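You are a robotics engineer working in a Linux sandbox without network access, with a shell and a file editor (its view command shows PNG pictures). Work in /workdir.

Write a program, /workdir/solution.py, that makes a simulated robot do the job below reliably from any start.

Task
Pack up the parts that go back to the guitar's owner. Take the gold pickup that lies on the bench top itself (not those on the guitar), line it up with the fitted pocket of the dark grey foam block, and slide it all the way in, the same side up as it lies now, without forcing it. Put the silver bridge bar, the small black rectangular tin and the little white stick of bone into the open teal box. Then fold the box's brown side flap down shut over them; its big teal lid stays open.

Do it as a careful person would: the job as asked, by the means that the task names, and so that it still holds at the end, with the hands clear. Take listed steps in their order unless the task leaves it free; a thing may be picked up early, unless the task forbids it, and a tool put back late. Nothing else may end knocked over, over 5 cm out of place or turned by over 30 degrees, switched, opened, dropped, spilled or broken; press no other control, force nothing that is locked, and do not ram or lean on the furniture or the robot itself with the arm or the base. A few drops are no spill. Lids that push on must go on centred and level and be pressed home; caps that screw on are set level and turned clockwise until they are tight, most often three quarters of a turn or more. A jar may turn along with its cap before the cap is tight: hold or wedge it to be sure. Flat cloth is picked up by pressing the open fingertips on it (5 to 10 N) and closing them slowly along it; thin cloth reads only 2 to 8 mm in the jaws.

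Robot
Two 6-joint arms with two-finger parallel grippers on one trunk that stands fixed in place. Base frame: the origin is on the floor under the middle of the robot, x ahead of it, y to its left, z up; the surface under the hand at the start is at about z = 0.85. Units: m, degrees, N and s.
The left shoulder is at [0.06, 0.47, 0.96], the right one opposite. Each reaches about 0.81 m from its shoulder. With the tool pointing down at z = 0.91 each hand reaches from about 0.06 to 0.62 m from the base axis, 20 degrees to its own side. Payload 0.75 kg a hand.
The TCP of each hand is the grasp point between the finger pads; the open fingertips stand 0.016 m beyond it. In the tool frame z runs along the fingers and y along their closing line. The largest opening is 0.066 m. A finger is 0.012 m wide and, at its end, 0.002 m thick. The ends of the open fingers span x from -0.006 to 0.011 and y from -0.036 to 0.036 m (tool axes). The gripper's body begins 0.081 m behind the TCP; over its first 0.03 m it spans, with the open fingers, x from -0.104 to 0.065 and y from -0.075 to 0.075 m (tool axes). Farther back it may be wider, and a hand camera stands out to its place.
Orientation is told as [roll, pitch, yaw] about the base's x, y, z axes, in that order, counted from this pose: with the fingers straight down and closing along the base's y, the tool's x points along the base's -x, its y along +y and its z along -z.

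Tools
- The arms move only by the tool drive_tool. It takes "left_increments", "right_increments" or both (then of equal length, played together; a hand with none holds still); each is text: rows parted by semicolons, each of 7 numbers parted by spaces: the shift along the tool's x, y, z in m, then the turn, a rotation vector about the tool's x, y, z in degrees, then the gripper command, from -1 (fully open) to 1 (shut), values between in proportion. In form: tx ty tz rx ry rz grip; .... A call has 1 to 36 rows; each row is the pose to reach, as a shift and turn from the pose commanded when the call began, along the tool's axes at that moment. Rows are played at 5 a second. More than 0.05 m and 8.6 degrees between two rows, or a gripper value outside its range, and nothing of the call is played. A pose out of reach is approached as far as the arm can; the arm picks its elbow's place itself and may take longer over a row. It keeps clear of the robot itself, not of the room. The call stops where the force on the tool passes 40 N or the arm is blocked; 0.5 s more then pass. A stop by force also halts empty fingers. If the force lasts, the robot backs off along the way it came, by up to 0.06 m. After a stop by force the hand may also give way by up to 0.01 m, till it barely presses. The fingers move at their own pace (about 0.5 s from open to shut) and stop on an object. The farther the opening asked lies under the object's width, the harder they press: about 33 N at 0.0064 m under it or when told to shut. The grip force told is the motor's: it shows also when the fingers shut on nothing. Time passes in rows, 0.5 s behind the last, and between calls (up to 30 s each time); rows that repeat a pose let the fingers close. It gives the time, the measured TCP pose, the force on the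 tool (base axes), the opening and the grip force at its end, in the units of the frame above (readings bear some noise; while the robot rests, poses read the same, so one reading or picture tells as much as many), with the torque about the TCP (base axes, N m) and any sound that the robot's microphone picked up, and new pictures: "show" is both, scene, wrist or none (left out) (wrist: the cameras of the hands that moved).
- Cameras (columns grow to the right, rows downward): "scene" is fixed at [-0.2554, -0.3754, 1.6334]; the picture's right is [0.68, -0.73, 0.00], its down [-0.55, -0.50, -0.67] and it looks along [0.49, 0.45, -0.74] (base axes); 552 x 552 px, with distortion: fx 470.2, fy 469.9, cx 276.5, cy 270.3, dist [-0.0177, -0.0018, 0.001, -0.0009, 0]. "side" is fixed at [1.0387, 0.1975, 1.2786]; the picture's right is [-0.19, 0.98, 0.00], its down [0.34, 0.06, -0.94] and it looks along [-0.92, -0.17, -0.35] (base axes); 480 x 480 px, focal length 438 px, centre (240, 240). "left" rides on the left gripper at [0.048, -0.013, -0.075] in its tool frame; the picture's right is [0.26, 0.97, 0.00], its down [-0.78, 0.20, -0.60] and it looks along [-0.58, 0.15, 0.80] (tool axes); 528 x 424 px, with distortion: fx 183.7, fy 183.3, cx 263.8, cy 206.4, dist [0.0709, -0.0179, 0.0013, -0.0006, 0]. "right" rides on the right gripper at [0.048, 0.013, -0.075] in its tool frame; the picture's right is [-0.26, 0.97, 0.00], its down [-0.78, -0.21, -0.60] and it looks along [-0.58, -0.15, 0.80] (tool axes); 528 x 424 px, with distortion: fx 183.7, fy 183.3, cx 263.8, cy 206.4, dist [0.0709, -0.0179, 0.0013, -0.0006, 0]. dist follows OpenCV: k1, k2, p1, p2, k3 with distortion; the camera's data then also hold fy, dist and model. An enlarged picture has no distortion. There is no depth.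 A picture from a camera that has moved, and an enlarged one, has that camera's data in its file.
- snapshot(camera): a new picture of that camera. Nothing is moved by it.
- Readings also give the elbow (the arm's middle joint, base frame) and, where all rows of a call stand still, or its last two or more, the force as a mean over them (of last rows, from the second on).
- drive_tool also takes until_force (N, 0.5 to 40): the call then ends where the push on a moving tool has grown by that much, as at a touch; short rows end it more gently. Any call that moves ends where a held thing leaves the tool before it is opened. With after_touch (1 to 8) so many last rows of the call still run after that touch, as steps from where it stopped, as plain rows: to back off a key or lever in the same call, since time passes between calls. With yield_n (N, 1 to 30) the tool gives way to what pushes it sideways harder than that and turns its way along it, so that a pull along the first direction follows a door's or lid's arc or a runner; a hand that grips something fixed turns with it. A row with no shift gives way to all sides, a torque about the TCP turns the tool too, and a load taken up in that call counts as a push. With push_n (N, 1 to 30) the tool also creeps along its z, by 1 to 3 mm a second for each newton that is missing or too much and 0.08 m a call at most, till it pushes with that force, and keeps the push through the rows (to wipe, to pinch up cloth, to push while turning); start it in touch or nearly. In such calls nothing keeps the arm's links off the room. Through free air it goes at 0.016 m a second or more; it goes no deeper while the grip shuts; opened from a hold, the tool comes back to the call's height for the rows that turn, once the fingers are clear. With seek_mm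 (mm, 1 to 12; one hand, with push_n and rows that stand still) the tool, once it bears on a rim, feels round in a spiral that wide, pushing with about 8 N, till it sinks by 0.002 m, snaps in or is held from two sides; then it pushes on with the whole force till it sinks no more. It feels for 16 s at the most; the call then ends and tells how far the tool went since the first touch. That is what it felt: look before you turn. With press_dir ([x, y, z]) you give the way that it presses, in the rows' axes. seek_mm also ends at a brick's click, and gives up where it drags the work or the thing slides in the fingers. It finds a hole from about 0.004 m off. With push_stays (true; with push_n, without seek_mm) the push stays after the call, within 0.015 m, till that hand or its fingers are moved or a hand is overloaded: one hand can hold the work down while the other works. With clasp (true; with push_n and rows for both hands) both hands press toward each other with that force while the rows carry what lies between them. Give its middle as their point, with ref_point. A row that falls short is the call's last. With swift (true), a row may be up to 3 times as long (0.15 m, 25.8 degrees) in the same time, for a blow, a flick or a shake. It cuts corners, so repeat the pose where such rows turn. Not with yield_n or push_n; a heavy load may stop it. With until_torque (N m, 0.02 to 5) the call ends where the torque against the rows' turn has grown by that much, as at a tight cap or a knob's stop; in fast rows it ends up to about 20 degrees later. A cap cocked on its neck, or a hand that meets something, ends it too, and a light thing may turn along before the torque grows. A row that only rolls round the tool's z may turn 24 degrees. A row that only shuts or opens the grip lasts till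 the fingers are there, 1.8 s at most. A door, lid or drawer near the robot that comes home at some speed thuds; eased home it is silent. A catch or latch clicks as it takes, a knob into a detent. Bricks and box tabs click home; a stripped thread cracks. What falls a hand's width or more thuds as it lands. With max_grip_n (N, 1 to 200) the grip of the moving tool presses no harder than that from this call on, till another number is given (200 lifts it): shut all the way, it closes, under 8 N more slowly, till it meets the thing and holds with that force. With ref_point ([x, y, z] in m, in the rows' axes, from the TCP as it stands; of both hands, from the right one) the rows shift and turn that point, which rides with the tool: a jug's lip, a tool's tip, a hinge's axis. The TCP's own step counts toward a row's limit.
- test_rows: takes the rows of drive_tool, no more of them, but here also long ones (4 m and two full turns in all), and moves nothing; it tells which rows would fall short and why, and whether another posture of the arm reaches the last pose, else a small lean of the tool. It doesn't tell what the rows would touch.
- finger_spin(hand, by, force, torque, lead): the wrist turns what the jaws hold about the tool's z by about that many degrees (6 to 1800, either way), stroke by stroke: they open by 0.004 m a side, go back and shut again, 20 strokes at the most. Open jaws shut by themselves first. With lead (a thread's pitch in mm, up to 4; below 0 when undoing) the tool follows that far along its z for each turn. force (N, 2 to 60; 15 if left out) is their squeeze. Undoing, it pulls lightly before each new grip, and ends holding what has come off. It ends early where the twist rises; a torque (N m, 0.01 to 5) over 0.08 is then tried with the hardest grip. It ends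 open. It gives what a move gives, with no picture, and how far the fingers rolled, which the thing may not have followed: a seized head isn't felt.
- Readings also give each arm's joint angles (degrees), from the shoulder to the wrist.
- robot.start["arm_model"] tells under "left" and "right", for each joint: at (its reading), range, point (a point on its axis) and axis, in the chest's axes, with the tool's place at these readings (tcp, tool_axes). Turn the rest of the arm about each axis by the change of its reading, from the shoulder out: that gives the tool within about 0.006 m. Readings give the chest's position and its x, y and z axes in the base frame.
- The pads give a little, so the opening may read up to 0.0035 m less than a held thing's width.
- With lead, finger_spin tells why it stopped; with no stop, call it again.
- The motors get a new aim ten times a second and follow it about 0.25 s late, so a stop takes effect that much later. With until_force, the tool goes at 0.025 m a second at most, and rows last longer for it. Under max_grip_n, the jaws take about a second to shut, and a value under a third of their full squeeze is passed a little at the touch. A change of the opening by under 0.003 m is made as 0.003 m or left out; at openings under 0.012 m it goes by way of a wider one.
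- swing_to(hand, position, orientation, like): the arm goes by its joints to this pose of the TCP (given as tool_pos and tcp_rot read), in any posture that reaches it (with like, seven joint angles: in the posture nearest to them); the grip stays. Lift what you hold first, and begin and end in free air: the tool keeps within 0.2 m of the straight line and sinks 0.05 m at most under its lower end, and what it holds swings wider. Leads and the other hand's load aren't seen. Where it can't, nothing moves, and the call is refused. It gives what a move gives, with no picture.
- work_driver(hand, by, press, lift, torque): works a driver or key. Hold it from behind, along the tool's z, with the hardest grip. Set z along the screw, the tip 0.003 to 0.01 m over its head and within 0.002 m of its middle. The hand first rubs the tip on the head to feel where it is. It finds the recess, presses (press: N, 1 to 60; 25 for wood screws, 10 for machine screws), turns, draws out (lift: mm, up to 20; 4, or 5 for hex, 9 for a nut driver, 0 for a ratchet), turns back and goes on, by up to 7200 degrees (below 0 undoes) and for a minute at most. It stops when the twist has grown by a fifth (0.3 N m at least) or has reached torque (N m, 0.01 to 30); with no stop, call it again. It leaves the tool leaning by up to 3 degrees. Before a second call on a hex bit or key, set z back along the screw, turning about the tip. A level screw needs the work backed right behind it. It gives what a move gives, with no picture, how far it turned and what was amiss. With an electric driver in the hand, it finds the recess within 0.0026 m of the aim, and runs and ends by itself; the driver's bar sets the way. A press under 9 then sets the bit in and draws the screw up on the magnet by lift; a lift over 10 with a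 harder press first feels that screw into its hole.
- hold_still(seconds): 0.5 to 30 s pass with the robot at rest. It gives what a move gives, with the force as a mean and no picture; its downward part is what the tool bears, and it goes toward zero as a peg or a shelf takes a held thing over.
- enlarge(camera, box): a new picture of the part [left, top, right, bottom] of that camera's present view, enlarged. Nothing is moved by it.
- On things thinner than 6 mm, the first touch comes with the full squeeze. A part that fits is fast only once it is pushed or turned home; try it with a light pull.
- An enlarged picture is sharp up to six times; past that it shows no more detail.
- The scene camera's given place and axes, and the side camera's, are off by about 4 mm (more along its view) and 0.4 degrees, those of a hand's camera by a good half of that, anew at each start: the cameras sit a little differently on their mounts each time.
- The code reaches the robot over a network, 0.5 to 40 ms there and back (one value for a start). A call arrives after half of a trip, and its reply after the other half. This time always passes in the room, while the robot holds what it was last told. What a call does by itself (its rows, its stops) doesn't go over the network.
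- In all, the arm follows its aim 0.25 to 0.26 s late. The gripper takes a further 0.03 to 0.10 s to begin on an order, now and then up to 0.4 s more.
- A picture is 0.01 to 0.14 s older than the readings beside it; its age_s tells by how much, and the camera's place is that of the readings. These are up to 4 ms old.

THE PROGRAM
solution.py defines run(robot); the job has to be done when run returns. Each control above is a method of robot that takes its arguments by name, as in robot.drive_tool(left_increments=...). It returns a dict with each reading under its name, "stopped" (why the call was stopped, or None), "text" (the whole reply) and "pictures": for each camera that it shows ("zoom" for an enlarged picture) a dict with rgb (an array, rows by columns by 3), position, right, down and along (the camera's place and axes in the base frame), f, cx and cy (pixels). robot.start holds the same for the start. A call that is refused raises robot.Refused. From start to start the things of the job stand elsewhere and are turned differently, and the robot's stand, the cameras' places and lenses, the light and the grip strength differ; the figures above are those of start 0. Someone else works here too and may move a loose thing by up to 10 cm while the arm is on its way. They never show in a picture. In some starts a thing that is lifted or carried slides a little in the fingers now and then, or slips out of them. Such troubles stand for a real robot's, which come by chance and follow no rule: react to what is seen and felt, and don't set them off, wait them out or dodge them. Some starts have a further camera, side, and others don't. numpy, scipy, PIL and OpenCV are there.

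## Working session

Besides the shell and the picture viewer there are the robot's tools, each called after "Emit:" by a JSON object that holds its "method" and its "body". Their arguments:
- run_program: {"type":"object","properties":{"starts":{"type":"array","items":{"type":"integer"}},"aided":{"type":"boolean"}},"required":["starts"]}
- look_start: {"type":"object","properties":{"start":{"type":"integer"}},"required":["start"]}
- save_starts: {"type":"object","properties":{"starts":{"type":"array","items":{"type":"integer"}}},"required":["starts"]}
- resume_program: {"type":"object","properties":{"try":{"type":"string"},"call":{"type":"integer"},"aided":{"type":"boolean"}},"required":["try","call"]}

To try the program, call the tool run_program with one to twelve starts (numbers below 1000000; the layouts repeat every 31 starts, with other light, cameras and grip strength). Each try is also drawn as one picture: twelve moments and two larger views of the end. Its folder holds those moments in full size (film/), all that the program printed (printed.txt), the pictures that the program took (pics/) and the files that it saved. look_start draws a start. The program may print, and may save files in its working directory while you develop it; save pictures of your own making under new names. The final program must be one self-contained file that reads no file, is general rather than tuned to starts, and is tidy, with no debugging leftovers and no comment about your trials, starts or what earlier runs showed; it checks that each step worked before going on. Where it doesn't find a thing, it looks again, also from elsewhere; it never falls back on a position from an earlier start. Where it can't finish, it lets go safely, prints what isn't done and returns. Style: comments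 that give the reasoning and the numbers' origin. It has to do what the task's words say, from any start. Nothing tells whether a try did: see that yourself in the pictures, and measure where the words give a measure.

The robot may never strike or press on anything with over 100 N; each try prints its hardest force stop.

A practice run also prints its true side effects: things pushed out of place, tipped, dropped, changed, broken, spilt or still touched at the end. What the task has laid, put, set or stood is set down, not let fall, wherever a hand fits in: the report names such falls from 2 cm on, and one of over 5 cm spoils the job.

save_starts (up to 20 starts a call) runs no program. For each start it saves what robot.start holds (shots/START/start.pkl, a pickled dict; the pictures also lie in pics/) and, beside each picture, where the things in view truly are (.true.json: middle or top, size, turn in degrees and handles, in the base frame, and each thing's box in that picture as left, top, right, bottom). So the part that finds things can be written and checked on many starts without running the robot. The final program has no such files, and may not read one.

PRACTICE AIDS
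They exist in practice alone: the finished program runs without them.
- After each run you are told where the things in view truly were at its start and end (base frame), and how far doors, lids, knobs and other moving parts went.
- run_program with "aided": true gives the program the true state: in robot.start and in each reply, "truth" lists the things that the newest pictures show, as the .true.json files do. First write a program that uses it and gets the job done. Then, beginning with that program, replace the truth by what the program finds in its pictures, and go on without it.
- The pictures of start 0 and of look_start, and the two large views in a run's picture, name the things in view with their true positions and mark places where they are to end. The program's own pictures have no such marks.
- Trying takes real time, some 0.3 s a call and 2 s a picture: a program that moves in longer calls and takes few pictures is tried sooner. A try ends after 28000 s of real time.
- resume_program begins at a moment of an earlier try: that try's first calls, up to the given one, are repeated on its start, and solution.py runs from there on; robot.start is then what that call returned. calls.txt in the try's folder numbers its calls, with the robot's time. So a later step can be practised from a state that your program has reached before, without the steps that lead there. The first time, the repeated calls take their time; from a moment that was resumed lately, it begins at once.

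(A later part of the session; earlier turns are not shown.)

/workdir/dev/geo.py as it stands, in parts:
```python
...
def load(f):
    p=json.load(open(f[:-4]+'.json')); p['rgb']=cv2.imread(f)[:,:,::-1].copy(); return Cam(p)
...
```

```bash
cd /workdir; cat dev/geo.py dev/ba.py dev/e4.py dev/t2.py dev/summ.py dev/grid.py
```

```text
import numpy as np, cv2, json, pickle, glob
from scipy.spatial.transform import Rotation as Rot
from scipy.ndimage import map_coordinates
from scipy.optimize import least_squares
class Cam:
    def __init__(s,p):
        s.rgb=p['rgb']; s.pos=np.array(p['position'],float)
        s.R=Rot.from_matrix(np.array([p['right'],p['down'],p['along']],float).T).as_matrix()
        s.f=np.array([p['f'],p.get('fy',p['f'])]); s.c=np.array([p['cx'],p['cy']]); s.k=np.array(p.get('dist',[0]*5),float)
    def proj(s,P):
        q=(np.asarray(P)-s.pos)@s.R; x=q[...,0]/q[...,2]; y=q[...,1]/q[...,2]; r=x*x+y*y; k=s.k
        g=1+k[0]*r+k[1]*r*r
        return np.stack([x*g+2*k[2]*x*y+k[3]*(r+2*x*x),y*g+k[2]*(r+2*y*y)+2*k[3]*x*y],-1)*s.f+s.c
    def ray(s,uv):
        uv=np.asarray(uv,float); K=np.array([[s.f[0],0,s.c[0]],[0,s.f[1],s.c[1]],[0,0,1]])
        n=cv2.undistortPoints(uv.reshape(-1,1,2),K,s.k).reshape(uv.shape)
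        return np.concatenate([n,np.ones(n.shape[:-1]+(1,))],-1)@s.R.T
    def onz(s,uv,z):
        d=s.ray(uv); return s.pos+d*((z-s.pos[2])/d[...,2])[...,None]
def load(f):
    p=json.load(open(f[:-4]+'.json')); p['rgb']=cv2.imread(f)[:,:,::-1].copy(); return Cam(p)
def rz(a): return Rot.from_euler('z',a,degrees=True).as_matrix()
class Model:
    def __init__(s,edges,quads,step=0.003):
        P=[];T=[];I=[]
        for i,(a,b) in enumerate(edges):
            a=np.array(a,float);b=np.array(b,float); L=np.linalg.norm(b-a); n=max(2,int(round(L/step)))
            for t in (np.arange(n)+.5)/n: P.append(a+(b-a)*t);T.append((b-a)/L);I.append(i)
        s.P=np.array(P);s.T=np.array(T);s.I=np.array(I); s.edges=edges
        tri=[]
        for q in quads:
            for k in range(1,len(q)-1): tri.append([q[0],q[k],q[k+1]])
        s.tri=np.array(tri,float)
    def visible(s,eye):
        a=s.tri[:,0]; e1=s.tri[:,1]-a; e2=s.tri[:,2]-a
        d=eye-s.P; d/=np.linalg.norm(d,axis=1)[:,None]
        h=np.cross(d[:,None],e2); det=(h*e1).sum(-1); det[np.abs(det)<1e-14]=1e-14
        o=s.P[:,None]-a; u=(o*h).sum(-1)/det; q=np.cross(o,e1); v=(q*d[:,None]).sum(-1)/det; t=(q*e2).sum(-1)/det
        return ~((u>=0)&(v>=0)&(u+v<=1)&(t>0.0008)).any(1)
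def ring(xy,z): return [(x,y,z) for x,y in xy]
def loop(pts): return [(pts[i],pts[(i+1)%len(pts)]) for i in range(len(pts))]
def foam_model(out=None,a=.0358,b=.0194,n=.0434,m=.007,H=.025):
    out=np.array([(-55.5,59.6),(48.5,65.6),(53.3,-58.8),(-45.9,-58.2)])/1000 if out is None else out
    pk=[(-a,b),(a,b),(a,m),(n,m),(n,-m),(a,-m),(a,-b),(-a,-b),(-a,-m),(-n,-m),(-n,m),(-a,m)]
    top=ring(out,H); bot=ring(out,0); pt=ring(pk,H); pf=ring(pk,.004)
    E=loop(top)+loop(pt)+loop(bot)+list(zip(top,bot))
    Q=[[top[i],top[(i+1)%4],bot[(i+1)%4],bot[i]] for i in range(4)]+[top]
    return Model(E,Q)
def edge_fit(cam,model,R,t,ranges,mask=None,prior=None,dbg=None):
    img=np.log(cam.rgb.astype(np.float32).mean(2)+12); img=cv2.GaussianBlur(img,(0,0),0.8); H,W=img.shape
    for rg in ranges:
        vis=model.visible(R.T@(cam.pos-t)); P=model.P[vis]; T=model.T[vis]
        X=P@R.T+t; uv=cam.proj(X); d=cam.proj(X+T@R.T*1e-4)-uv; d/=np.linalg.norm(d,axis=1)[:,None]; n=np.stack([-d[:,1],d[:,0]],1)
        ok=(uv[:,0]>2)&(uv[:,0]<W-3)&(uv[:,1]>2)&(uv[:,1]<H-3)
        if mask is not None: ok&=~mask[np.clip(uv[:,1].astype(int),0,H-1),np.clip(uv[:,0].astype(int),0,W-1)]
        P,uv,n,d=P[ok],uv[ok],n[ok],d[ok]
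        s=np.arange(-rg-1,rg+1.01,0.5); pr=0
        for w in(-1.5,0,1.5):
            pts=uv[:,None]+n[:,None]*s[None,:,None]+d[:,None]*w
            pr=pr+map_coordinates(img,[pts[...,1],pts[...,0]],order=1,mode='nearest')/3
        g=np.abs(pr[:,2:]-pr[:,:-2]); ss=s[1:-1]
        gw=np.minimum(g,1)*np.exp(-0.5*(ss/(rg*0.7))**2)
        k=np.clip(gw.argmax(1),1,len(ss)-2); i=np.arange(len(k))
        for _ in range(2): k=np.clip(k+(g[i,k+1]>g[i,k]).astype(int)-(g[i,k-1]>g[i,k]),1,len(ss)-2)
        a,b,c=g[i,k-1],g[i,k],g[i,k+1]; off=ss[k]+0.5*np.clip(0.5*(a-c)/(a-2*b+c-1e-9),-.5,.5)
        w=np.clip((b-0.02)/0.06,0,1); tgt=uv+n*off[:,None]
        def res(x):
            R2=Rot.from_rotvec(x[:3]).as_matrix()@R
            r=((cam.proj(P@R2.T+t+x[3:])-tgt)*n).sum(1)*w
            return r
        x=least_squares(res,np.zeros(6),loss='cauchy',f_scale=max(0.4,rg/5),x_scale=[.01]*3+[.001]*3).x
        r=res(x); R=Rot.from_rotvec(x[:3]).as_matrix()@R; t=t+x[3:]
    good=(np.abs(r)<0.7)&(w>0.5)
    if dbg is not None:
        im=cv2.resize(cam.rgb[:,:,::-1],None,fx=2,fy=2,interpolation=cv2.INTER_CUBIC)
        for p,gd in zip(cam.proj(P@R.T+t),good): cv2.circle(im,(int((p[0]*2+.5)*16),int((p[1]*2+.5)*16)),16,(0,255,0) if gd else (0,0,255),-1,cv2.LINE_AA,4)
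        cv2.imwrite(dbg,im)
    return R,t,good.mean(),np.sqrt(np.mean(r[good]**2))
def coarse(cam,model,R,t,span=0.03,step=0.002):
    img=np.log(cam.rgb.astype(np.float32).mean(2)+12); img=cv2.GaussianBlur(img,(0,0),1.5)
    gx=cv2.Sobel(img,-1,1,0)/8; gy=cv2.Sobel(img,-1,0,1)/8; m=np.hypot(gx,gy)+0.03; gx/=m; gy/=m; H,W=img.shape
    vis=model.visible(R.T@(cam.pos-t)); P=model.P[vis]; T=model.T[vis]
    X=P@R.T+t; uv=cam.proj(X); d=cam.proj(X+T@R.T*1e-4)-uv; d/=np.linalg.norm(d,axis=1)[:,None]
    g=np.arange(-span,span+1e-9,step); D=np.stack(np.meshgrid(g,g,[-.008,0,.008]),-1).reshape(-1,3)
    uv=np.round(cam.proj(X[None]+D[:,None])).astype(int); u=np.clip(uv[...,0],0,W-1); v=np.clip(uv[...,1],0,H-1)
    sc=np.abs(-gx[v,u]*d[:,1]+gy[v,u]*d[:,0]).mean(1)
    return t+D[sc.argmax()]
from geo import *
def search(cam,X,TX,rg):
    img=cv2.GaussianBlur(cam.rgb.astype(np.float32),(0,0),0.8); H,W=img.shape[:2]
    uv=cam.proj(X); d=cam.proj(X+TX*1e-4)-uv; d/=np.linalg.norm(d,axis=1)[:,None]; n=np.stack([-d[:,1],d[:,0]],1)
    ok=(uv[:,0]>2)&(uv[:,0]<W-3)&(uv[:,1]>2)&(uv[:,1]<H-3)
    s=np.arange(-rg-1,rg+1.01,0.5); pr=0
    for w in(-2,0,2):
        pts=(uv[:,None]+n[:,None]*s[None,:,None]+d[:,None]*w).astype(np.float32)
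        pr=pr+cv2.remap(img,pts[...,0],pts[...,1],cv2.INTER_LINEAR,borderMode=cv2.BORDER_REPLICATE)/3
    g=np.linalg.norm(pr[:,2:]-pr[:,:-2],axis=2)/1.732; ss=s[1:-1]
    gw=np.minimum(g,30)*np.exp(-0.5*(ss/(rg*0.7))**2)
    k=np.clip(gw.argmax(1),1,len(ss)-2); i=np.arange(len(k))
    for _ in range(3): k=np.clip(k+(g[i,k+1]>g[i,k]).astype(int)-(g[i,k-1]>g[i,k]),1,len(ss)-2)
    a,b,c=g[i,k-1],g[i,k],g[i,k+1]; off=ss[k]+0.5*np.clip(0.5*(a-c)/(a-2*b+c-1e-9),-.5,.5)
    return uv+n*off[:,None],n,np.clip((b-1.5)/3,0,1)*ok
def pts_of(edges,ns):
    return np.concatenate([np.array(a)+(np.array(b)-a)*((np.arange(n)+.5)/n)[:,None] for (a,b),n in zip(edges,ns)])
def bundle(build,sh,views,ranges,sig,tag='ba'):
    M=build(sh); ns=np.bincount(M.I); sh0=sh.copy()
    for rg in ranges:
        M=build(sh); P=pts_of(M.edges,ns); T=np.concatenate([np.tile((np.array(b)-a)/np.linalg.norm(np.array(b)-a),(n,1)) for (a,b),n in zip(M.edges,ns)]); M.P=P
        obs=[]
        for cam,R,t in views:
            vis=M.visible(R.T@(cam.pos-t)); tg,n,w=search(cam,P@R.T+t,T@R.T,rg); obs.append((tg,n,w*vis))
        def res(x):
            P=pts_of(build(sh+x[:len(sh)],True),ns); out=[(sh+x[:len(sh)]-sh0)/sig]
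            for (cam,R,t),(tg,n,w),y in zip(views,obs,x[len(sh):].reshape(-1,6)):
                out.append(((cam.proj(P@(Rot.from_rotvec(y[:3]*10).as_matrix()@R).T+t+y[3:])-tg)*n).sum(1)*w)
            return np.concatenate(out)
        fs=max(.5,rg/5); ns_=len(sh)
        def loss(z):
            r=np.array([np.log1p(z),1/(1+z),-1/(1+z)**2]); r[:,:ns_]=np.array([z[:ns_],np.ones(ns_),np.zeros(ns_)]); return r
        r=least_squares(res,np.zeros(len(sh)+6*len(views)),loss=loss,f_scale=fs,x_scale=.001,max_nfev=12); x=r.x
        views=[(cam,Rot.from_rotvec(y[:3]*10).as_matrix()@R,t+y[3:]) for (cam,R,t),y in zip(views,x[len(sh):].reshape(-1,6))]
        sh=sh+x[:len(sh)]; print(rg,np.round(sh*1000,2))
    rr=r.fun[len(sh):].reshape(len(views),-1); W=np.array([o[2] for o in obs])
    for k,(cam,R,t) in enumerate(views):
        im=cv2.resize(cam.rgb[:,:,::-1],None,fx=2,fy=2,interpolation=cv2.INTER_CUBIC)
        for p,e,w in zip(cam.proj(P@R.T+t),rr[k],W[k]):
            if w>0: cv2.circle(im,(int((p[0]*2+.5)*16),int((p[1]*2+.5)*16)),24,(0,255,0) if abs(e)<.7 else (0,0,255),-1,cv2.LINE_AA,4)
        cv2.imwrite(f'tmp/{tag}{k:02d}.png',im)
    return sh,views,rr,W,M
def run(robot):
    T=truth(robot.start); L=Arm(robot,'left'); K=Kin(robot.start,'left'); J=[0,1,3,4,5,6]
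    fo=np.array(T['foam tray']['centre']); rng=np.random.default_rng(1)
    def qm(): return K.ik(L.p,L.R,np.radians(L.q)[J])
    def ok(p,R):
        q=np.degrees(K.ik(p,R,np.radians(L.q)[J])); p1,R1,_=K.fk(np.radians(q))
        return np.linalg.norm(p1-p)<1e-4 and 25<q[2]<150 and abs(q[5])<170 and abs(q[3])<80 and 25<q[4]<118
    try:
        L.go([0.33,0.3,1.07],rpy([0,0,0]),tag='x')
        n=0
        while n<16:
            p=np.array([rng.uniform(.25,.48),rng.uniform(fo[1]+.02,.42),rng.uniform(.95,1.03)])
            d=fo-p; az=np.degrees(np.arctan2(d[1],d[0]))
            R=Rot.from_rotvec([*rng.uniform(-25,25,2),0],degrees=True).as_matrix()@rpy([0,0,az+rng.uniform(-30,30)])
            c=R.T@(fo-p)-[.048,-.013,-.075]; u=264+184*(c@[.26,.97,0])/(c@[-.58,.15,.8]); v=206+184*(c@[-.78,.2,-.6])/(c@[-.58,.15,.8])
            if not(230<u<300 and 70<v<190 and np.linalg.norm(c)<.3 and ok(p,R)): continue
            if abs(K.ik(p,R,np.radians(L.q)[J])[5]-np.radians(L.q[6]))>2.6: continue
            n+=1
            o=L.go(p,R,show='wrist',tag='fo',hold=1)
            zoom_on(robot,'left',o['pictures']['left'],fo,[.075,.075,.012],'foz')
        for trial in range(3):
            R=rpy([0,0,0]); p=np.array([.33+.04*trial,.3-.03*trial,.95])
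            L.go(p+[0,0,.03],R,tag='x'); qg=K.ik(p,R,qm())
            for k in range(2):
                L.go(p,R,tag='x')
                rows=[]; amp=np.radians([.5,1.6,1.0,.4,.6,.6]); N=36
                for i in range(N):
                    sg=1 if (i//(k+1))%2 else -1
                    p1,R1,_=K.fk(qg+amp*sg*(1.8 if k==0 else 1)*(1-(i+1)/N))
                    rows.append(list(R.T@(p1-p))+list(Rot.from_matrix(R.T@R1).as_rotvec(degrees=True))+[-1])
                L.take(robot.drive_tool(left_increments=';'.join(' '.join(f'{v:.5f}' for v in r) for r in rows))); L.show('dither%d'%k)
                L.go(p+[0.02,0.01,-.02],R,tag='x')
            L.go(p+[0,0,.03],R,tag='x')
            L.go(p+[0,0,.02],R,tag='x')
            for z in np.arange(.018,-.0121,-.002):
                g=p+[0,0,z]; cp=L.cp+g-L.p; cR=R@L.R.T@L.cR
                L.go(cp,cR,tag='x'); print('funnel',np.round((L.p-g)*1000,1),np.round(Rot.from_matrix(L.R@R.T).as_rotvec(degrees=True),1))
    finally: save()
from geo import *
import sys
M=foam_model()
log=pickle.load(open(sys.argv[1]+'/log.pkl','rb'))
k=0
for tag,side,p,Rc,o in log:
    if 'truth' in o:
        for t in o['truth']:
            if t['name']=='foam tray pocket': c=np.r_[t['top'][:2],.85]; yaw=t['yaw']
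    for n,pic in o.get('pictures',{}).items():
        cam=Cam(pic); R=rz(yaw); t=coarse(cam,M,R,c)
        R2,t2,g,rms=edge_fit(cam,M,R,t,[6,5,4,3,2,2],dbg=f'tmp/fit{k:02d}.png'); k+=1
        # true = E*read
        E=R@R2.T; 
        if 'left_tool_pos' in o:
            tp=np.array(o['left_tool_pos']); true=E@(tp-t2)+c
            print(k-1,tag,o['left_tcp_rot'],o['left_joint angles'],'rot err',np.round(Rot.from_matrix(E).as_rotvec(degrees=True),1),'tcp err',np.round((true-tp)*1000,1),round(g,2),round(rms,2))
        else: print(k-1,tag,'rot err',np.round(Rot.from_matrix(E).as_rotvec(degrees=True),1),round(g,2),round(rms,2))
import json,glob,pickle,os,sys
import numpy as np
for s in range(40):
    if not os.path.exists(f'shots/{s}'): continue
    d=pickle.load(open(f'shots/{s}/start.pkl','rb'))
    T={}
    for f in glob.glob(f'shots/{s}/pics/*.true.json'):
        for t in json.load(open(f))['things']:
            T[(t['name'],'top' in t)]=t
    def g(n,top=False):
        t=T.get((n,top))
        if t is None: return 'NONE'
        c=t.get('centre',t.get('top'))
        return f"({c[0]:.3f},{c[1]:.3f},{c[2]:.3f}) {t.get('yaw',t.get('now')):6.0f}"
    print(s,'side' in d['pictures'],d['left_tool_pos'],d['right_tool_pos'],d['chest position'],d['pictures']['scene']['position'], d['pictures']['scene']['f'],d['pictures']['scene']['rgb'].shape,d['pictures']['left']['f'],d['pictures']['left']['rgb'].shape)
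    print('   PU',g('new neck pickup'),'| foam',g('foam tray'),'| pocket',g('foam tray pocket',True),'| box',g('pickup box'),'| flap',g('box flap'),'| lid',g('box lid'))
    print('   BR',g('nickel guitar bridge'),'| tin',g('pick tin'),'| bone',g('bone nut blank'))
    print('   ',[T[k]['size'] for k in [('new neck pickup',False),('foam tray',False),('foam tray pocket',True),('pickup box',False),('nickel guitar bridge',False),('pick tin',False),('bone nut blank',False)] if k in T])
import sys,cv2,numpy as np
out=sys.argv[1]; n=int(sys.argv[2]); w=int(sys.argv[3])
ims=[]
for f in sys.argv[4:]:
    im=cv2.imread(f); h=int(w*im.shape[0]/im.shape[1])
    im=cv2.resize(im,(w,h),interpolation=cv2.INTER_AREA if im.shape[1]>w else cv2.INTER_CUBIC)
    cv2.putText(im,f.split('/')[-1][:-4] if len(set(x.split('/')[-1] for x in sys.argv[4:]))==len(sys.argv[4:]) else f.split('/')[1]+' '+f.split('/')[-1][:-4],(3,14),0,0.45,(0,255,0),1)
    ims.append(im)
H=max(i.shape[0] for i in ims)
ims=[np.vstack([i,np.zeros((H-i.shape[0],w,3),np.uint8)]) for i in ims]
while len(ims)%n: ims.append(np.zeros_like(ims[0]))
cv2.imwrite(out,np.vstack([np.hstack(ims[i:i+n]) for i in range(0,len(ims),n)]))
```

View /workdir/start0/pics/000_scene.png

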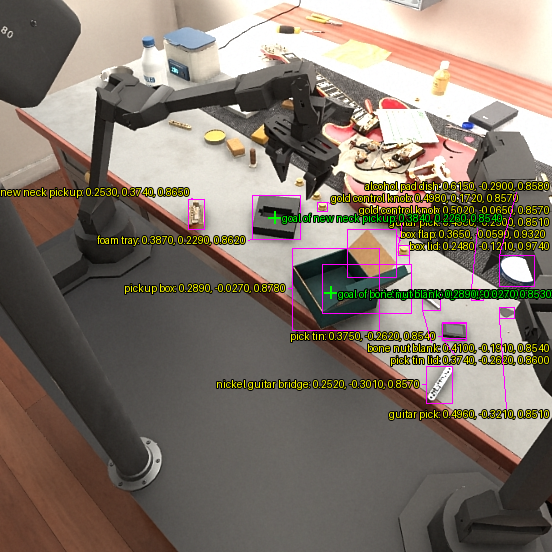

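```bash
cd /workdir; python3 dev/summ.py | grep -v "^    \[" | head -93 | cut -c1-260; ls runs/*/pics | head -120; cat shots/0/pics/*scene.true.json | head -c 3000
```

```text
0 True [0.2807, 0.0746, 1.0947] [0.3516, -0.2272, 1.0669] [0.0, -0.0, 0.9597] [-0.2554 -0.3754  1.6334] 470.2 (552, 552, 3) 183.7 (424, 528, 3)
   PU (0.253,0.374,0.865)     49 | foam (0.387,0.229,0.862)    -59 | pocket (0.384,0.226,0.854)    -59 | box (0.289,-0.027,0.878)    157 | flap (0.365,-0.059,0.932)    126 | lid (0.248,-0.121,0.974)    118
   BR (0.252,-0.301,0.857)   -176 | tin (0.375,-0.262,0.854)    -57 | bone (0.410,-0.191,0.854)     82
1 True [0.271, 0.1028, 1.0668] [0.2911, -0.2019, 1.1207] [0.0, -0.0001, 0.9602] [0.8407 0.1001 1.693 ] 454.0 (552, 552, 3) 183.7 (424, 528, 3)
   PU (0.298,0.399,0.865)     63 | foam (0.341,0.169,0.862)   -145 | pocket (0.338,0.171,0.854)   -145 | box (0.391,-0.040,0.878)    -12 | flap (0.310,-0.023,0.932)    126 | lid (0.413,0.061,0.974)    118
   BR (0.262,-0.156,0.857)     96 | tin (0.402,-0.279,0.854)   -133 | bone (0.342,-0.334,0.854)   -139
2 True [0.2891, 0.0256, 1.0653] [0.2752, -0.2233, 1.1618] [0.0, -0.0001, 0.96] [0.9167 0.1825 1.5961] 570.3 (552, 552, 3) 183.7 (424, 528, 3)
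   PU (0.313,0.280,0.865)    -53 | foam (0.351,0.117,0.862)   -127 | pocket (0.348,0.118,0.854)   -127 | box (0.341,-0.050,0.878)     90 | flap (0.342,-0.133,0.932)    126 | lid (0.239,-0.051,0.974)    118
   BR (0.334,-0.249,0.857)    -88 | tin (0.489,-0.204,0.854)    -25 | bone (0.345,-0.325,0.854)     21
3 True [0.2853, 0.0527, 1.0653] [0.2825, -0.2141, 1.1508] [-0.0001, 0.0, 0.9598] [0.9956 0.0459 1.9803] 731.3 (552, 552, 3) 183.7 (424, 528, 3)
   PU (0.256,0.257,0.865)    105 | foam (0.266,0.095,0.862)    -20 | pocket (0.266,0.091,0.854)    -20 | box (0.417,-0.070,0.878)    -90 | flap (0.416,0.013,0.932)    126 | lid (0.519,-0.070,0.974)    118
   BR (0.302,-0.191,0.857)     62 | tin (0.440,-0.278,0.854)     76 | bone (0.392,-0.338,0.854)     97
4 True [0.2741, 0.0957, 1.0663] [0.2733, -0.0958, 1.0661] [-0.0, 0.0001, 0.9599] [ 0.8986 -0.0835  1.6052] 463.2 (552, 552, 3) 183.7 (424, 528, 3)
   PU (0.248,0.404,0.865)     49 | foam (0.291,0.284,0.862)    -86 | pocket (0.288,0.283,0.854)    -86 | box (0.370,0.044,0.878)     43 | flap (0.310,-0.013,0.932)    126 | lid (0.300,0.119,0.974)    118
   BR (0.287,-0.323,0.857)   -124 | tin (0.409,-0.212,0.854)   -113 | bone (0.397,-0.266,0.854)   -157
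5 True [0.2818, 0.0703, 1.0898] [0.298, -0.1918, 1.1227] [-0.0001, 0.0002, 0.9602] [0.9316 0.2533 1.5658] 479.8 (552, 552, 3) 183.7 (424, 528, 3)
   PU (0.398,0.344,0.865)    -67 | foam (0.311,0.197,0.862)    -59 | pocket (0.308,0.194,0.854)    -59 | box (0.319,-0.092,0.878)     68 | flap (0.288,-0.169,0.932)    126 | lid (0.224,-0.054,0.974)    118
   BR (0.338,-0.240,0.857)     96 | tin (0.388,-0.218,0.854)     31 | bone (0.420,-0.329,0.854)     35
6 True [0.2793, 0.0796, 1.0661] [0.3112, -0.1694, 1.0678] [0.0002, -0.0001, 0.9599] [ 0.9823 -0.2879  1.5554] 544.8 (552, 552, 3) 183.7 (424, 528, 3)
   PU (0.443,0.421,0.865)    -21 | foam (0.397,0.164,0.862)   -100 | pocket (0.393,0.163,0.854)   -100 | box (0.443,-0.050,0.878)     -3 | flap (0.360,-0.047,0.932)    126 | lid (0.448,0.052,0.974)    118
   BR (0.308,-0.183,0.857)   -168 | tin (0.460,-0.260,0.854)     97 | bone (0.517,-0.306,0.854)    -23
7 True [0.2898, 0.0178, 1.0649] [0.3229, -0.2663, 1.0679] [0.0001, -0.0, 0.96] [0.7623 0.3412 1.7272] 661.1 (552, 552, 3) 183.7 (424, 528, 3)
   PU (0.405,0.253,0.865)     32 | foam (0.410,0.118,0.862)    156 | pocket (0.410,0.122,0.854)    156 | box (0.413,-0.082,0.878)     64 | flap (0.377,-0.157,0.932)    126 | lid (0.321,-0.037,0.974)    118
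   BR (0.423,-0.329,0.857)     44 | tin (0.440,-0.212,0.854)    -13 | bone (0.506,-0.445,0.854)     15
8 True [0.2741, 0.0953, 1.067] [0.2714, -0.1027, 1.0669] [-0.0001, -0.0, 0.96] [ 0.7486 -0.4825  1.6766] 521.6 (552, 552, 3) 183.7 (424, 528, 3)
   PU (0.287,0.367,0.865)     84 | foam (0.326,0.240,0.862)     -9 | pocket (0.326,0.236,0.854)     -9 | box (0.371,-0.010,0.878)   -121 | flap (0.412,0.061,0.932)    126 | lid (0.459,-0.063,0.974)    118
   BR (0.423,-0.272,0.857)    -86 | tin (0.498,-0.360,0.854)    -86 | bone (0.467,-0.193,0.854)     35
9 True [0.2796, 0.0768, 1.09] [0.3197, -0.1516, 1.067] [0.0001, -0.0002, 0.9601] [ 0.8691 -0.3176  1.54  ] 528.7 (552, 552, 3) 183.7 (424, 528, 3)
   PU (0.332,0.492,0.865)    155 | foam (0.355,0.153,0.862)   -115 | pocket (0.351,0.154,0.854)   -115 | box (0.282,-0.062,0.878)   -160 | flap (0.359,-0.034,0.932)    126 | lid (0.316,-0.158,0.974)    118
   BR (0.320,-0.202,0.857)   -166 | tin (0.434,-0.188,0.854)   -166 | bone (0.411,-0.254,0.854)   -121
10 True [0.2901, 0.0128, 1.0654] [0.3091, -0.2823, 1.1638] [-0.0001, 0.0, 0.9601] [-0.1962 -0.3587  1.7053] 695.0 (552, 552, 3) 183.7 (424, 528, 3)
   PU (0.374,0.277,0.865)    127 | foam (0.322,0.115,0.862)    -80 | pocket (0.319,0.113,0.854)    -80 | box (0.371,-0.062,0.878)    109 | flap (0.398,-0.140,0.932)    126 | lid (0.274,-0.096,0.974)    118
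   BR (0.293,-0.261,0.857)    -87 | tin (0.366,-0.301,0.854)     26 | bone (0.465,-0.331,0.854)    100
11 True [0.2834, 0.0629, 1.0661] [0.3029, -0.1842, 1.1188] [-0.0, -0.0, 0.9598] [ 0.7455 -0.3968  1.735 ] 503.4 (552, 552, 3) 183.7 (424, 528, 3)
   PU (0.418,0.422,0.865)     16 | foam (0.321,0.162,0.862)     63 | pocket (0.325,0.161,0.854)     63 | box (0.404,-0.103,0.878)    132 | flap (0.459,-0.164,0.932)    126 | lid (0.327,-0.171,0.974)    118
   BR (0.373,-0.357,0.857)   -100 | tin (0.463,-0.273,0.854)    -50 | bone (0.470,-0.363,0.854)    111
12 True [0.2865, 0.0468, 1.0653] [0.281, -0.3105, 1.1472] [0.0001, 0.0001, 0.9599] [ 0.7432 -0.5534  1.6539] 544.5 (552, 552, 3) 183.7 (424, 528, 3)
   PU (0.266,0.209,0.865)     17 | foam (0.360,0.079,0.862)     25 | pocket (0.362,0.076,0.854)     25 | box (0.374,-0.117,0.878)   -166 | flap (0.454,-0.097,0.932)    126 | lid (0.398,-0.217,0.974)    118
   BR (0.273,-0.310,0.857)   -113 | tin (0.403,-0.288,0.854)   -137 | bone (0.451,-0.456,0.854)    148
13 True [0.2887, 0.0338, 1.0656] [0.3046, -0.2874, 1.1138] [-0.0002, 0.0, 0.96] [ 0.9949 -0.4609  1.9978] 731.3 (552, 552, 3) 183.7 (424, 528, 3)
   PU (0.430,0.276,0.865)   -119 | foam (0.420,0.046,0.862)    112 | pocket (0.423,0.048,0.854)    112 | box (0.326,-0.129,0.878)   -172 | flap (0.408,-0.117,0.932)    126 | lid (0.341,-0.231,0.974)    118
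   BR (0.447,-0.222,0.857)    132 | tin (0.468,-0.414,0.854)     -2 | bone (0.449,-0.325,0.854)    -39
14 True [0.2842, 0.0572, 1.0662] [0.3374, -0.2472, 1.0679] [0.0001, 0.0, 0.96] [0.743  0.5568 1.5674] 543.2 (552, 552, 3) 183.7 (424, 528, 3)
   PU (0.458,0.344,0.865)   -103 | foam (0.437,0.124,0.862)     30 | pocket (0.440,0.121,0.854)     30 | box (0.348,-0.051,0.878)     11 | flap (0.267,-0.067,0.932)    126 | lid (0.329,0.050,0.974)    118
   BR (0.369,-0.258,0.857)     25 | tin (0.481,-0.165,0.854)     -2 | bone (0.433,-0.349,0.854)    162
15 True [0.2876, 0.0336, 1.0657] [0.2998, -0.2925, 1.1564] [0.0001, 0.0002, 0.96] [1.2484 0.2255 1.8026] 681.0 (552, 552, 3) 183.7 (424, 528, 3)
   PU (0.298,0.310,0.865)    -74 | foam (0.380,0.158,0.862)     66 | pocket (0.384,0.157,0.854)     66 | box (0.311,-0.153,0.878)   -144 | flap (0.377,-0.104,0.932)    126 | lid (0.371,-0.236,0.974)    118
   BR (0.344,-0.308,0.857)   -141 | tin (0.427,-0.367,0.854)   -163 | bone (0.389,-0.443,0.854)   -148
16 True [0.2858, 0.0495, 1.0651] [0.359, -0.266, 1.0678] [-0.0, -0.0001, 0.9601] [0.7226 0.3121 1.8121] 442.4 (552, 552, 3) 183.7 (424, 528, 3)
   PU (0.297,0.397,0.865)    -24 | foam (0.299,0.153,0.862)   -138 | pocket (0.296,0.155,0.854)   -138 | box (0.384,-0.073,0.878)    -75 | flap (0.361,0.006,0.932)    126 | lid (0.482,-0.046,0.974)    118
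   BR (0.298,-0.349,0.857)    147 | tin (0.416,-0.213,0.854)   -173 | bone (0.462,-0.400,0.854)    101
17 True [0.3172, 0.1575, 1.0664] [0.3127, -0.1666, 1.0674] [-0.0001, 0.0001, 0.9599] [ 0.6609 -0.2835  1.7258] 538.5 (552, 552, 3) 183.7 (424, 528, 3)
   PU (0.455,0.395,0.865)    -90 | foam (0.424,0.188,0.862)     50 | pocket (0.427,0.187,0.854)     50 | box (0.467,-0.020,0.878)    -90 | flap (0.466,0.063,0.932)    126 | lid (0.569,-0.020,0.974)    118
   BR (0.412,-0.152,0.857)    -66 | tin (0.481,-0.193,0.854)    -44 | bone (0.415,-0.260,0.854)     -1
18 True [0.2704, 0.1049, 1.0667] [0.2649, -0.1182, 1.1143] [-0.0001, -0.0001, 0.9598] [0.9541 0.272  1.5778] 461.7 (552, 552, 3) 183.7 (424, 528, 3)
   PU (0.429,0.387,0.865)   -121 | foam (0.337,0.168,0.862)    -79 | pocket (0.334,0.166,0.854)    -79 | box (0.385,-0.066,0.878)    -97 | flap (0.395,0.016,0.932)    126 | lid (0.487,-0.079,0.974)    118
   BR (0.260,-0.102,0.857)     92 | tin (0.446,-0.281,0.854)   -116 | bone (0.409,-0.385,0.854)    114
19 True [0.2652, 0.118, 1.0675] [0.2648, -0.1185, 1.0674] [0.0, 0.0, 0.9597] [1.0036 0.1943 1.9634] 715.4 (552, 552, 3) 183.7 (424, 528, 3)
   PU (0.412,0.344,0.865)    -13 | foam (0.406,0.203,0.862)    -87 | pocket (0.402,0.202,0.854)    -87 | box (0.321,0.012,0.878)   -163 | flap (0.400,0.037,0.932)    126 | lid (0.352,-0.086,0.974)    118
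   BR (0.274,-0.201,0.857)      9 | tin (0.419,-0.233,0.854)   -110 | bone (0.358,-0.331,0.854)     55
20 True [0.287, 0.0418, 1.0656] [0.333, -0.2533, 1.0889] [-0.0, -0.0002, 0.9601] [ 0.9464 -0.0276  1.6557] 443.0 (552, 552, 3) 183.7 (424, 528, 3)
   PU (0.410,0.394,0.865)    157 | foam (0.302,0.060,0.862)   -173 | pocket (0.301,0.063,0.854)   -173 | box (0.390,-0.123,0.878)    105 | flap (0.412,-0.203,0.932)    126 | lid (0.291,-0.150,0.974)    118
   BR (0.289,-0.317,0.857)    178 | tin (0.448,-0.309,0.854)   -167 | bone (0.392,-0.361,0.854)    118
21 True [0.3097, 0.1717, 1.067] [0.2714, -0.1027, 1.0669] [0.0001, 0.0002, 0.9598] [0.6584 0.5025 1.7436] 462.6 (552, 552, 3) 183.7 (424, 528, 3)
   PU (0.319,0.411,0.865)     90 | foam (0.368,0.180,0.862)    147 | pocket (0.369,0.184,0.854)    147 | box (0.467,-0.020,0.878)    -90 | flap (0.466,0.063,0.932)    126 | lid (0.569,-0.020,0.974)    118
   BR (0.355,-0.065,0.857)   -125 | tin (0.449,-0.316,0.854)     23 | bone (0.392,-0.230,0.854)    108
22 True [0.2694, 0.1083, 1.0932] [0.2779, -0.0831, 1.0672] [-0.0, -0.0, 0.9602] [ 0.8116 -0.0452  1.7596] 488.5 (552, 552, 3) 183.7 (424, 528, 3)
   PU (0.348,0.414,0.865)   -114 | foam (0.338,0.210,0.862)    -30 | pocket (0.337,0.206,0.854)    -30 | box (0.406,0.039,0.878)    -93 | flap (0.410,0.122,0.932)    126 | lid (0.508,0.034,0.974)    118
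   BR (0.277,-0.128,0.857)   -102 | tin (0.473,-0.268,0.854)     13 | bone (0.362,-0.261,0.854)   -154
23 True [0.2848, 0.0578, 1.0655] [0.3939, -0.2725, 1.0673] [0.0001, 0.0, 0.9601] [ 1.2136 -0.5113  1.6492] 731.3 (552, 552, 3) 183.7 (424, 528, 3)
   PU (0.249,0.351,0.865)   -108 | foam (0.331,0.161,0.862)     29 | pocket (0.334,0.158,0.854)     29 | box (0.351,-0.003,0.878)     93 | flap (0.356,-0.085,0.932)    126 | lid (0.249,-0.008,0.974)    118
   BR (0.336,-0.153,0.857)    -97 | tin (0.433,-0.291,0.854)    119 | bone (0.380,-0.391,0.854)    -78
24 True [0.2801, 0.0766, 1.0666] [0.3115, -0.1698, 1.0673] [0.0001, -0.0, 0.96] [0.6616 0.405  1.6649] 639.2 (552, 552, 3) 183.7 (424, 528, 3)
   PU (0.261,0.300,0.865)    169 | foam (0.279,0.171,0.862)    -37 | pocket (0.278,0.168,0.854)    -37 | box (0.349,-0.037,0.878)    101 | flap (0.366,-0.118,0.932)    126 | lid (0.249,-0.057,0.974)    118
   BR (0.349,-0.266,0.857)    -57 | tin (0.433,-0.164,0.854)      6 | bone (0.269,-0.304,0.854)    127
25 True [0.2871, 0.0439, 1.0657] [0.2907, -0.2021, 1.129] [0.0001, -0.0, 0.96] [0.6565 0.2908 1.6773] 624.2 (552, 552, 3) 183.7 (424, 528, 3)
   PU (0.274,0.238,0.865)     93 | foam (0.377,0.209,0.862)    166 | pocket (0.377,0.213,0.854)    166 | box (0.323,-0.081,0.878)    -51 | flap (0.271,-0.017,0.932)    126 | lid (0.403,-0.016,0.974)    118
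   BR (0.259,-0.254,0.857)    -13 | tin (0.375,-0.225,0.854)     84 | bone (0.272,-0.384,0.854)    120
26 True [0.2891, 0.026, 1.065] [0.396, -0.322, 1.0676] [-0.0001, -0.0, 0.9599] [ 0.9283 -0.0312  1.6172] 454.0 (552, 552, 3) 183.7 (424, 528, 3)
   PU (0.408,0.362,0.865)    -57 | foam (0.272,0.151,0.862)    136 | pocket (0.274,0.154,0.854)    136 | box (0.321,-0.127,0.878)   -166 | flap (0.401,-0.107,0.932)    126 | lid (0.345,-0.227,0.974)    118
   BR (0.295,-0.311,0.857)    168 | tin (0.408,-0.271,0.854)   -157 | bone (0.305,-0.370,0.854)     63
27 True [0.2876, 0.0386, 1.066] [0.3521, -0.2262, 1.0672] [0.0002, 0.0, 0.96] [-0.211  -0.6495  1.507 ] 490.5 (552, 552, 3) 183.7 (424, 528, 3)
   PU (0.250,0.276,0.865)   -172 | foam (0.346,0.136,0.862)    -16 | pocket (0.346,0.132,0.854)    -16 | box (0.311,-0.065,0.878)   -147 | flap (0.381,-0.020,0.932)    126 | lid (0.367,-0.151,0.974)    118
   BR (0.268,-0.243,0.857)    -26 | tin (0.436,-0.332,0.854)     83 | bone (0.392,-0.388,0.854)     83
28 True [0.2706, 0.1052, 1.067] [0.2729, -0.0982, 1.0962] [0.0, -0.0001, 0.96] [ 0.8429 -0.0123  1.75  ] 526.1 (552, 552, 3) 183.7 (424, 528, 3)
   PU (0.470,0.426,0.865)     94 | foam (0.398,0.164,0.862)   -137 | pocket (0.395,0.166,0.854)   -137 | box (0.422,-0.052,0.878)    -96 | flap (0.429,0.031,0.932)    126 | lid (0.524,-0.061,0.974)    118
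   BR (0.283,-0.067,0.857)    -59 | tin (0.468,-0.164,0.854)     49 | bone (0.502,-0.263,0.854)     97
29 True [0.2778, 0.0836, 1.0668] [0.2689, -0.1087, 1.0666] [0.0001, 0.0, 0.96] [ 0.9171 -0.3732  1.9708] 731.3 (552, 552, 3) 183.7 (424, 528, 3)
   PU (0.244,0.343,0.865)   -127 | foam (0.309,0.164,0.862)     91 | pocket (0.313,0.165,0.854)     91 | box (0.351,-0.029,0.878)   -107 | flap (0.374,0.050,0.932)    126 | lid (0.449,-0.059,0.974)    118
   BR (0.236,-0.184,0.857)    -67 | tin (0.393,-0.155,0.854)    178 | bone (0.278,-0.378,0.854)   -109
30 True [0.3859, 0.6332, 1.0482] [0.3295, -0.2577, 1.1011] [-0.0, -0.0, 0.96] [1.0195 0.2437 1.6573] 385.0 (552, 552, 3) 183.7 (424, 528, 3)
   PU (0.379,0.415,0.865)    110 | foam NONE | pocket (0.313,0.100,0.854)    -65 | box (0.341,-0.102,0.878)     91 | flap (0.342,-0.184,0.932)    126 | lid (0.239,-0.103,0.974)    118
   BR (0.308,-0.309,0.857)    -22 | tin (0.403,-0.326,0.854)    146 | bone (0.359,-0.247,0.854)      8
runs/003_start2/pics:
000_left.json
000_left.png
000_right.json
000_right.png
000_scene.json
000_scene.png
000_side.json
000_side.png
001_zoom.json
001_zoom.png
002_zoom.json
002_zoom.png
003_zoom.json
003_zoom.png
004_zoom.json
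004_zoom.png
005_zoom.json
005_zoom.png
006_zoom.json
006_zoom.png
007_zoom.json
007_zoom.png
008_zoom.json
008_zoom.png
009_zoom.json
009_zoom.png
010_zoom.json
010_zoom.png
011_zoom.json
011_zoom.png
012_zoom.json
012_zoom.png

runs/004_start8/pics:
000_left.json
000_left.png
000_right.json
000_right.png
000_scene.json
000_scene.png
000_side.json
000_side.png
002_left.json
002_left.png
003_left.json
003_left.png
005_left.json
005_left.png
006_left.json
006_left.png
007_left.json
007_left.png
009_left.json
009_left.png
010_left.json
010_left.png
011_left.json
011_left.png
013_left.json
013_left.png
014_left.json
014_left.png
015_left.json
015_left.png
017_left.json
017_left.png
074_zoom.json
074_zoom.png
075_zoom.json
075_zoom.png
077_left.json
077_left.png
078_left.json
078_left.png

runs/005_start26/pics:
000_left.json
000_left.png
000_right.json
000_right.png
000_scene.json
000_scene.png
000_side.json
000_side.png
002_left.json
002_left.png
004_zoom.json
004_zoom.png
005_left.json
005_left.png
006_zoom.json
006_zoom.png
007_left.json
007_left.png
008_zoom.json
008_zoom.png
009_left.json
009_left.png
011_zoom.json
011_zoom.png
012_left.json
012_left.png
013_zoom.json
013_zoom.png
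014_left.json
014_left.png
015_zoom.json
015_zoom.png
016_left.json
016_left.png
018_zoom.json
018_zoom.png
020_left.json
020_left.png
021_zoom.json
021_zoom.png
022_left.json
022_left.png
023_zoom.json
{"time_s": 0.0, "things": [{"name": "new neck pickup", "centre": [0.253, 0.374, 0.865], "size": [0.085, 0.037, 0.03], "yaw": 49.0, "tilt": 0, "foot_top_z": [0.85, 0.879], "box": [188, 199, 204, 229]}, {"name": "foam tray pocket", "top": [0.384, 0.226, 0.854], "size": [0.072, 0.039], "yaw": -59.0}, {"name": "nickel guitar bridge", "centre": [0.252, -0.301, 0.857], "size": [0.084, 0.012, 0.014], "yaw": -176.0, "tilt": 0, "foot_top_z": [0.85, 0.864], "box": [426, 366, 452, 403]}, {"name": "pickup box", "top": [0.289, -0.027, 0.853], "size": [0.112, 0.116], "yaw": 157.0}, {"name": "pick tin", "centre": [0.375, -0.262, 0.854], "size": [0.044, 0.03, 0.009], "yaw": -57.0, "tilt": 0, "foot_top_z": [0.85, 0.859], "box": [442, 323, 466, 340]}, {"name": "bone nut blank", "centre": [0.41, -0.191, 0.854], "size": [0.043, 0.005, 0.008], "yaw": 82.0, "tilt": 0, "foot_top_z": [0.85, 0.858], "box": [422, 295, 440, 310]}, {"name": "box flap", "centre": [0.365, -0.059, 0.932], "handles": [[0.381, -0.064, 0.954]], "moves": "turns", "axis": [0.39, 0.92, 0.0], "pivot": [0.375, 0.009, 0.907], "now": 126.0, "shut_open": [0.0, 170.0], "box": [347, 229, 396, 277]}, {"name": "box lid", "centre": [0.248, -0.121, 0.974], "handles": [[0.239, -0.142, 1.031]], "moves": "turns", "axis": [0.92, -0.39, 0.0], "pivot": [0.262, -0.088, 0.908], "now": 118.2, "shut_open": [0.0, 175.0], "box": [322, 264, 411, 313]}, {"name": "pick tin lid", "centre": [0.374, -0.262, 0.86], "handles": [[0.362, -0.271, 0.86]], "moves": "turns", "axis": [-0.54, 0.84, 0.0], "pivot": [0.388, -0.254, 0.86], "now": -0.0, "shut_open": [0.0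, 120.0], "box": [442, 322, 466, 338]}, {"name": "pickup box", "centre": [0.289, -0.027, 0.878], "size": [0.13, 0.134, 0.056], "yaw": 157.0, "tilt": 0, "foot_top_z": [0.85, 0.906], "box": [292, 248, 379, 330]}, {"name": "guitar pick", "centre": [0.496, -0.25, 0.851], "size": [0.027, 0.03, 0.001], "yaw": -80.0, "tilt": 0, "foot_top_z": [0.85, 0.851], "box": [471, 289, 483, 300]}, {"name": "guitar pick", "centre": [0.496, -0.321, 0.851], "size": [0.027, 0.03, 0.001], "yaw": 40.0, "tilt": 0, "foot_top_z": [0.85, 0.851], "box": [499, 307, 514, 318]}, {"name": "foam tray", "centre": [0.387, 0.229, 0.862], "size": [0.111, 0.126, 0.025], "yaw": -59.0, "tilt": 0, "foot_top_z": [0.85, 0.875], "box": [252, 195, 300, 239]}, {"name": "gold control knob", "centre": [0.502, -0.065, 0.857], "size": [0.026, 0.026, 0.014], "yaw": -90.0, "tilt": 0, "foot_top_z": [0.85, 0.864], "box": [398, 245, 409, 255]}, {"name": "gold control knob", "centre": [0.498, 0.172, 0.857], "size": [0.026, 0.026, 0.014], "yaw": -90.0, "tilt": 0, "foot_top_z": [0.85, 0.864], "box": [317, 202, 327, 211]}, {"name": "alcohol pad dish", "centre": [0.615, -0.29, 0.858], "size": [0.08, 0.078, 0.012], "yaw": -90.0, "tilt": 0, "foot_top_z": [0.852, 0.863], "box": [499, 255, 534, 286]}]}
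```

```bash
cd /workdir; python3 dev/grid.py tmp/a.png 4 400 runs/003_start2/pics/00[1-9]_zoom.png runs/003_start2/pics/01[0-2]_zoom.png; ls runs/005_start26/pics/*.png | tr '\n' ' '; ls runs/006_start7/pics/*.png| tr '\n' ' '; python3 - <<'E'
import pickle
for r in ['005_start26','006_start7']:
    L=pickle.load(open(f'runs/{r}/log.pkl','rb'))
    print([(i,l[0],list(l[4].get('pictures',{}))) for i,l in enumerate(L) if l[4].get('pictures')])
E
```

```text
runs/005_start26/pics/000_left.png runs/005_start26/pics/000_right.png runs/005_start26/pics/000_scene.png runs/005_start26/pics/000_side.png runs/005_start26/pics/002_left.png runs/005_start26/pics/004_zoom.png runs/005_start26/pics/005_left.png runs/005_start26/pics/006_zoom.png runs/005_start26/pics/007_left.png runs/005_start26/pics/008_zoom.png runs/005_start26/pics/009_left.png runs/005_start26/pics/011_zoom.png runs/005_start26/pics/012_left.png runs/005_start26/pics/013_zoom.png runs/005_start26/pics/014_left.png runs/005_start26/pics/015_zoom.png runs/005_start26/pics/016_left.png runs/005_start26/pics/018_zoom.png runs/005_start26/pics/020_left.png runs/005_start26/pics/021_zoom.png runs/005_start26/pics/022_left.png runs/005_start26/pics/023_zoom.png runs/005_start26/pics/024_left.png runs/005_start26/pics/026_zoom.png runs/005_start26/pics/027_left.png runs/005_start26/pics/028_zoom.png runs/005_start26/pics/029_left.png runs/005_start26/pics/030_zoom.png runs/005_start26/pics/031_left.png runs/005_start26/pics/033_zoom.png runs/005_start26/pics/034_left.png runs/005_start26/pics/035_zoom.png runs/005_start26/pics/038_left.png runs/005_start26/pics/039_zoom.png runs/005_start26/pics/040_left.png runs/005_start26/pics/041_zoom.png runs/005_start26/pics/042_left.png runs/005_start26/pics/043_zoom.png runs/005_start26/pics/044_left.png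 runs/005_start26/pics/046_zoom.png runs/005_start26/pics/047_left.png runs/005_start26/pics/048_zoom.png runs/006_start7/pics/000_left.png runs/006_start7/pics/000_right.png runs/006_start7/pics/000_scene.png runs/006_start7/pics/000_side.png runs/006_start7/pics/003_zoom.png runs/006_start7/pics/006_zoom.png runs/006_start7/pics/009_zoom.png runs/006_start7/pics/010_zoom.png runs/006_start7/pics/011_right.png runs/006_start7/pics/013_zoom.png runs/006_start7/pics/014_right.png runs/006_start7/pics/015_zoom.png runs/006_start7/pics/016_right.png runs/006_start7/pics/017_zoom.png runs/006_start7/pics/018_right.png runs/006_start7/pics/020_zoom.png runs/006_start7/pics/021_right.png runs/006_start7/pics/022_zoom.png runs/006_start7/pics/027_side.png runs/006_start7/pics/029_side.png runs/006_start7/pics/031_side.png runs/006_start7/pics/034_side.png runs/006_start7/pics/036_side.png runs/006_start7/pics/038_side.png runs/006_start7/pics/040_side.png runs/006_start7/pics/042_side.png runs/006_start7/pics/044_side.png runs/006_start7/pics/047_side.png runs/006_start7/pics/049_side.png runs/006_start7/pics/051_side.png runs/006_start7/pics/053_side.png runs/006_start7/pics/055_side.png runs/006_start7/pics/058_side.png [(1, 'pu', ['left']), (2, 'puz', ['zoom']), (3, 'pu', ['left']), (4, 'puz', ['zoom']), (5, 'pu', ['left']), (6, 'puz', ['zoom']), (7, 'pu', ['left']), (8, 'puz', ['zoom']), (9, 'pu', ['left']), (10, 'puz', ['zoom']), (11, 'pu', ['left']), (12, 'puz', ['zoom']), (13, 'pu', ['left']), (14, 'puz', ['zoom']), (16, 'fo', ['left']), (17, 'foz', ['zoom']), (18, 'fo', ['left']), (19, 'foz', ['zoom']), (20, 'fo', ['left']), (21, 'foz', ['zoom']), (22, 'fo', ['left']), (23, 'foz', ['zoom']), (24, 'fo', ['left']), (25, 'foz', ['zoom']), (26, 'fo', ['left']), (27, 'foz',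 ['zoom']), (28, 'fo', ['left']), (29, 'foz', ['zoom']), (31, 'fing', ['left']), (32, 'fingz', ['zoom']), (33, 'fing', ['left']), (34, 'fingz', ['zoom']), (35, 'fing', ['left']), (36, 'fingz', ['zoom']), (37, 'fing', ['left']), (38, 'fingz', ['zoom']), (39, 'fing', ['left']), (40, 'fingz', ['zoom'])]
[(2, 'handz', ['zoom']), (4, 'handz', ['zoom']), (7, 'boxz', ['zoom']), (8, 'boxz', ['zoom']), (9, 'box', ['right']), (10, 'boxw', ['zoom']), (11, 'box', ['right']), (12, 'boxw', ['zoom']), (13, 'box', ['right']), (14, 'boxw', ['zoom']), (15, 'box', ['right']), (16, 'boxw', ['zoom']), (17, 'box', ['right']), (18, 'boxw', ['zoom'])]
```

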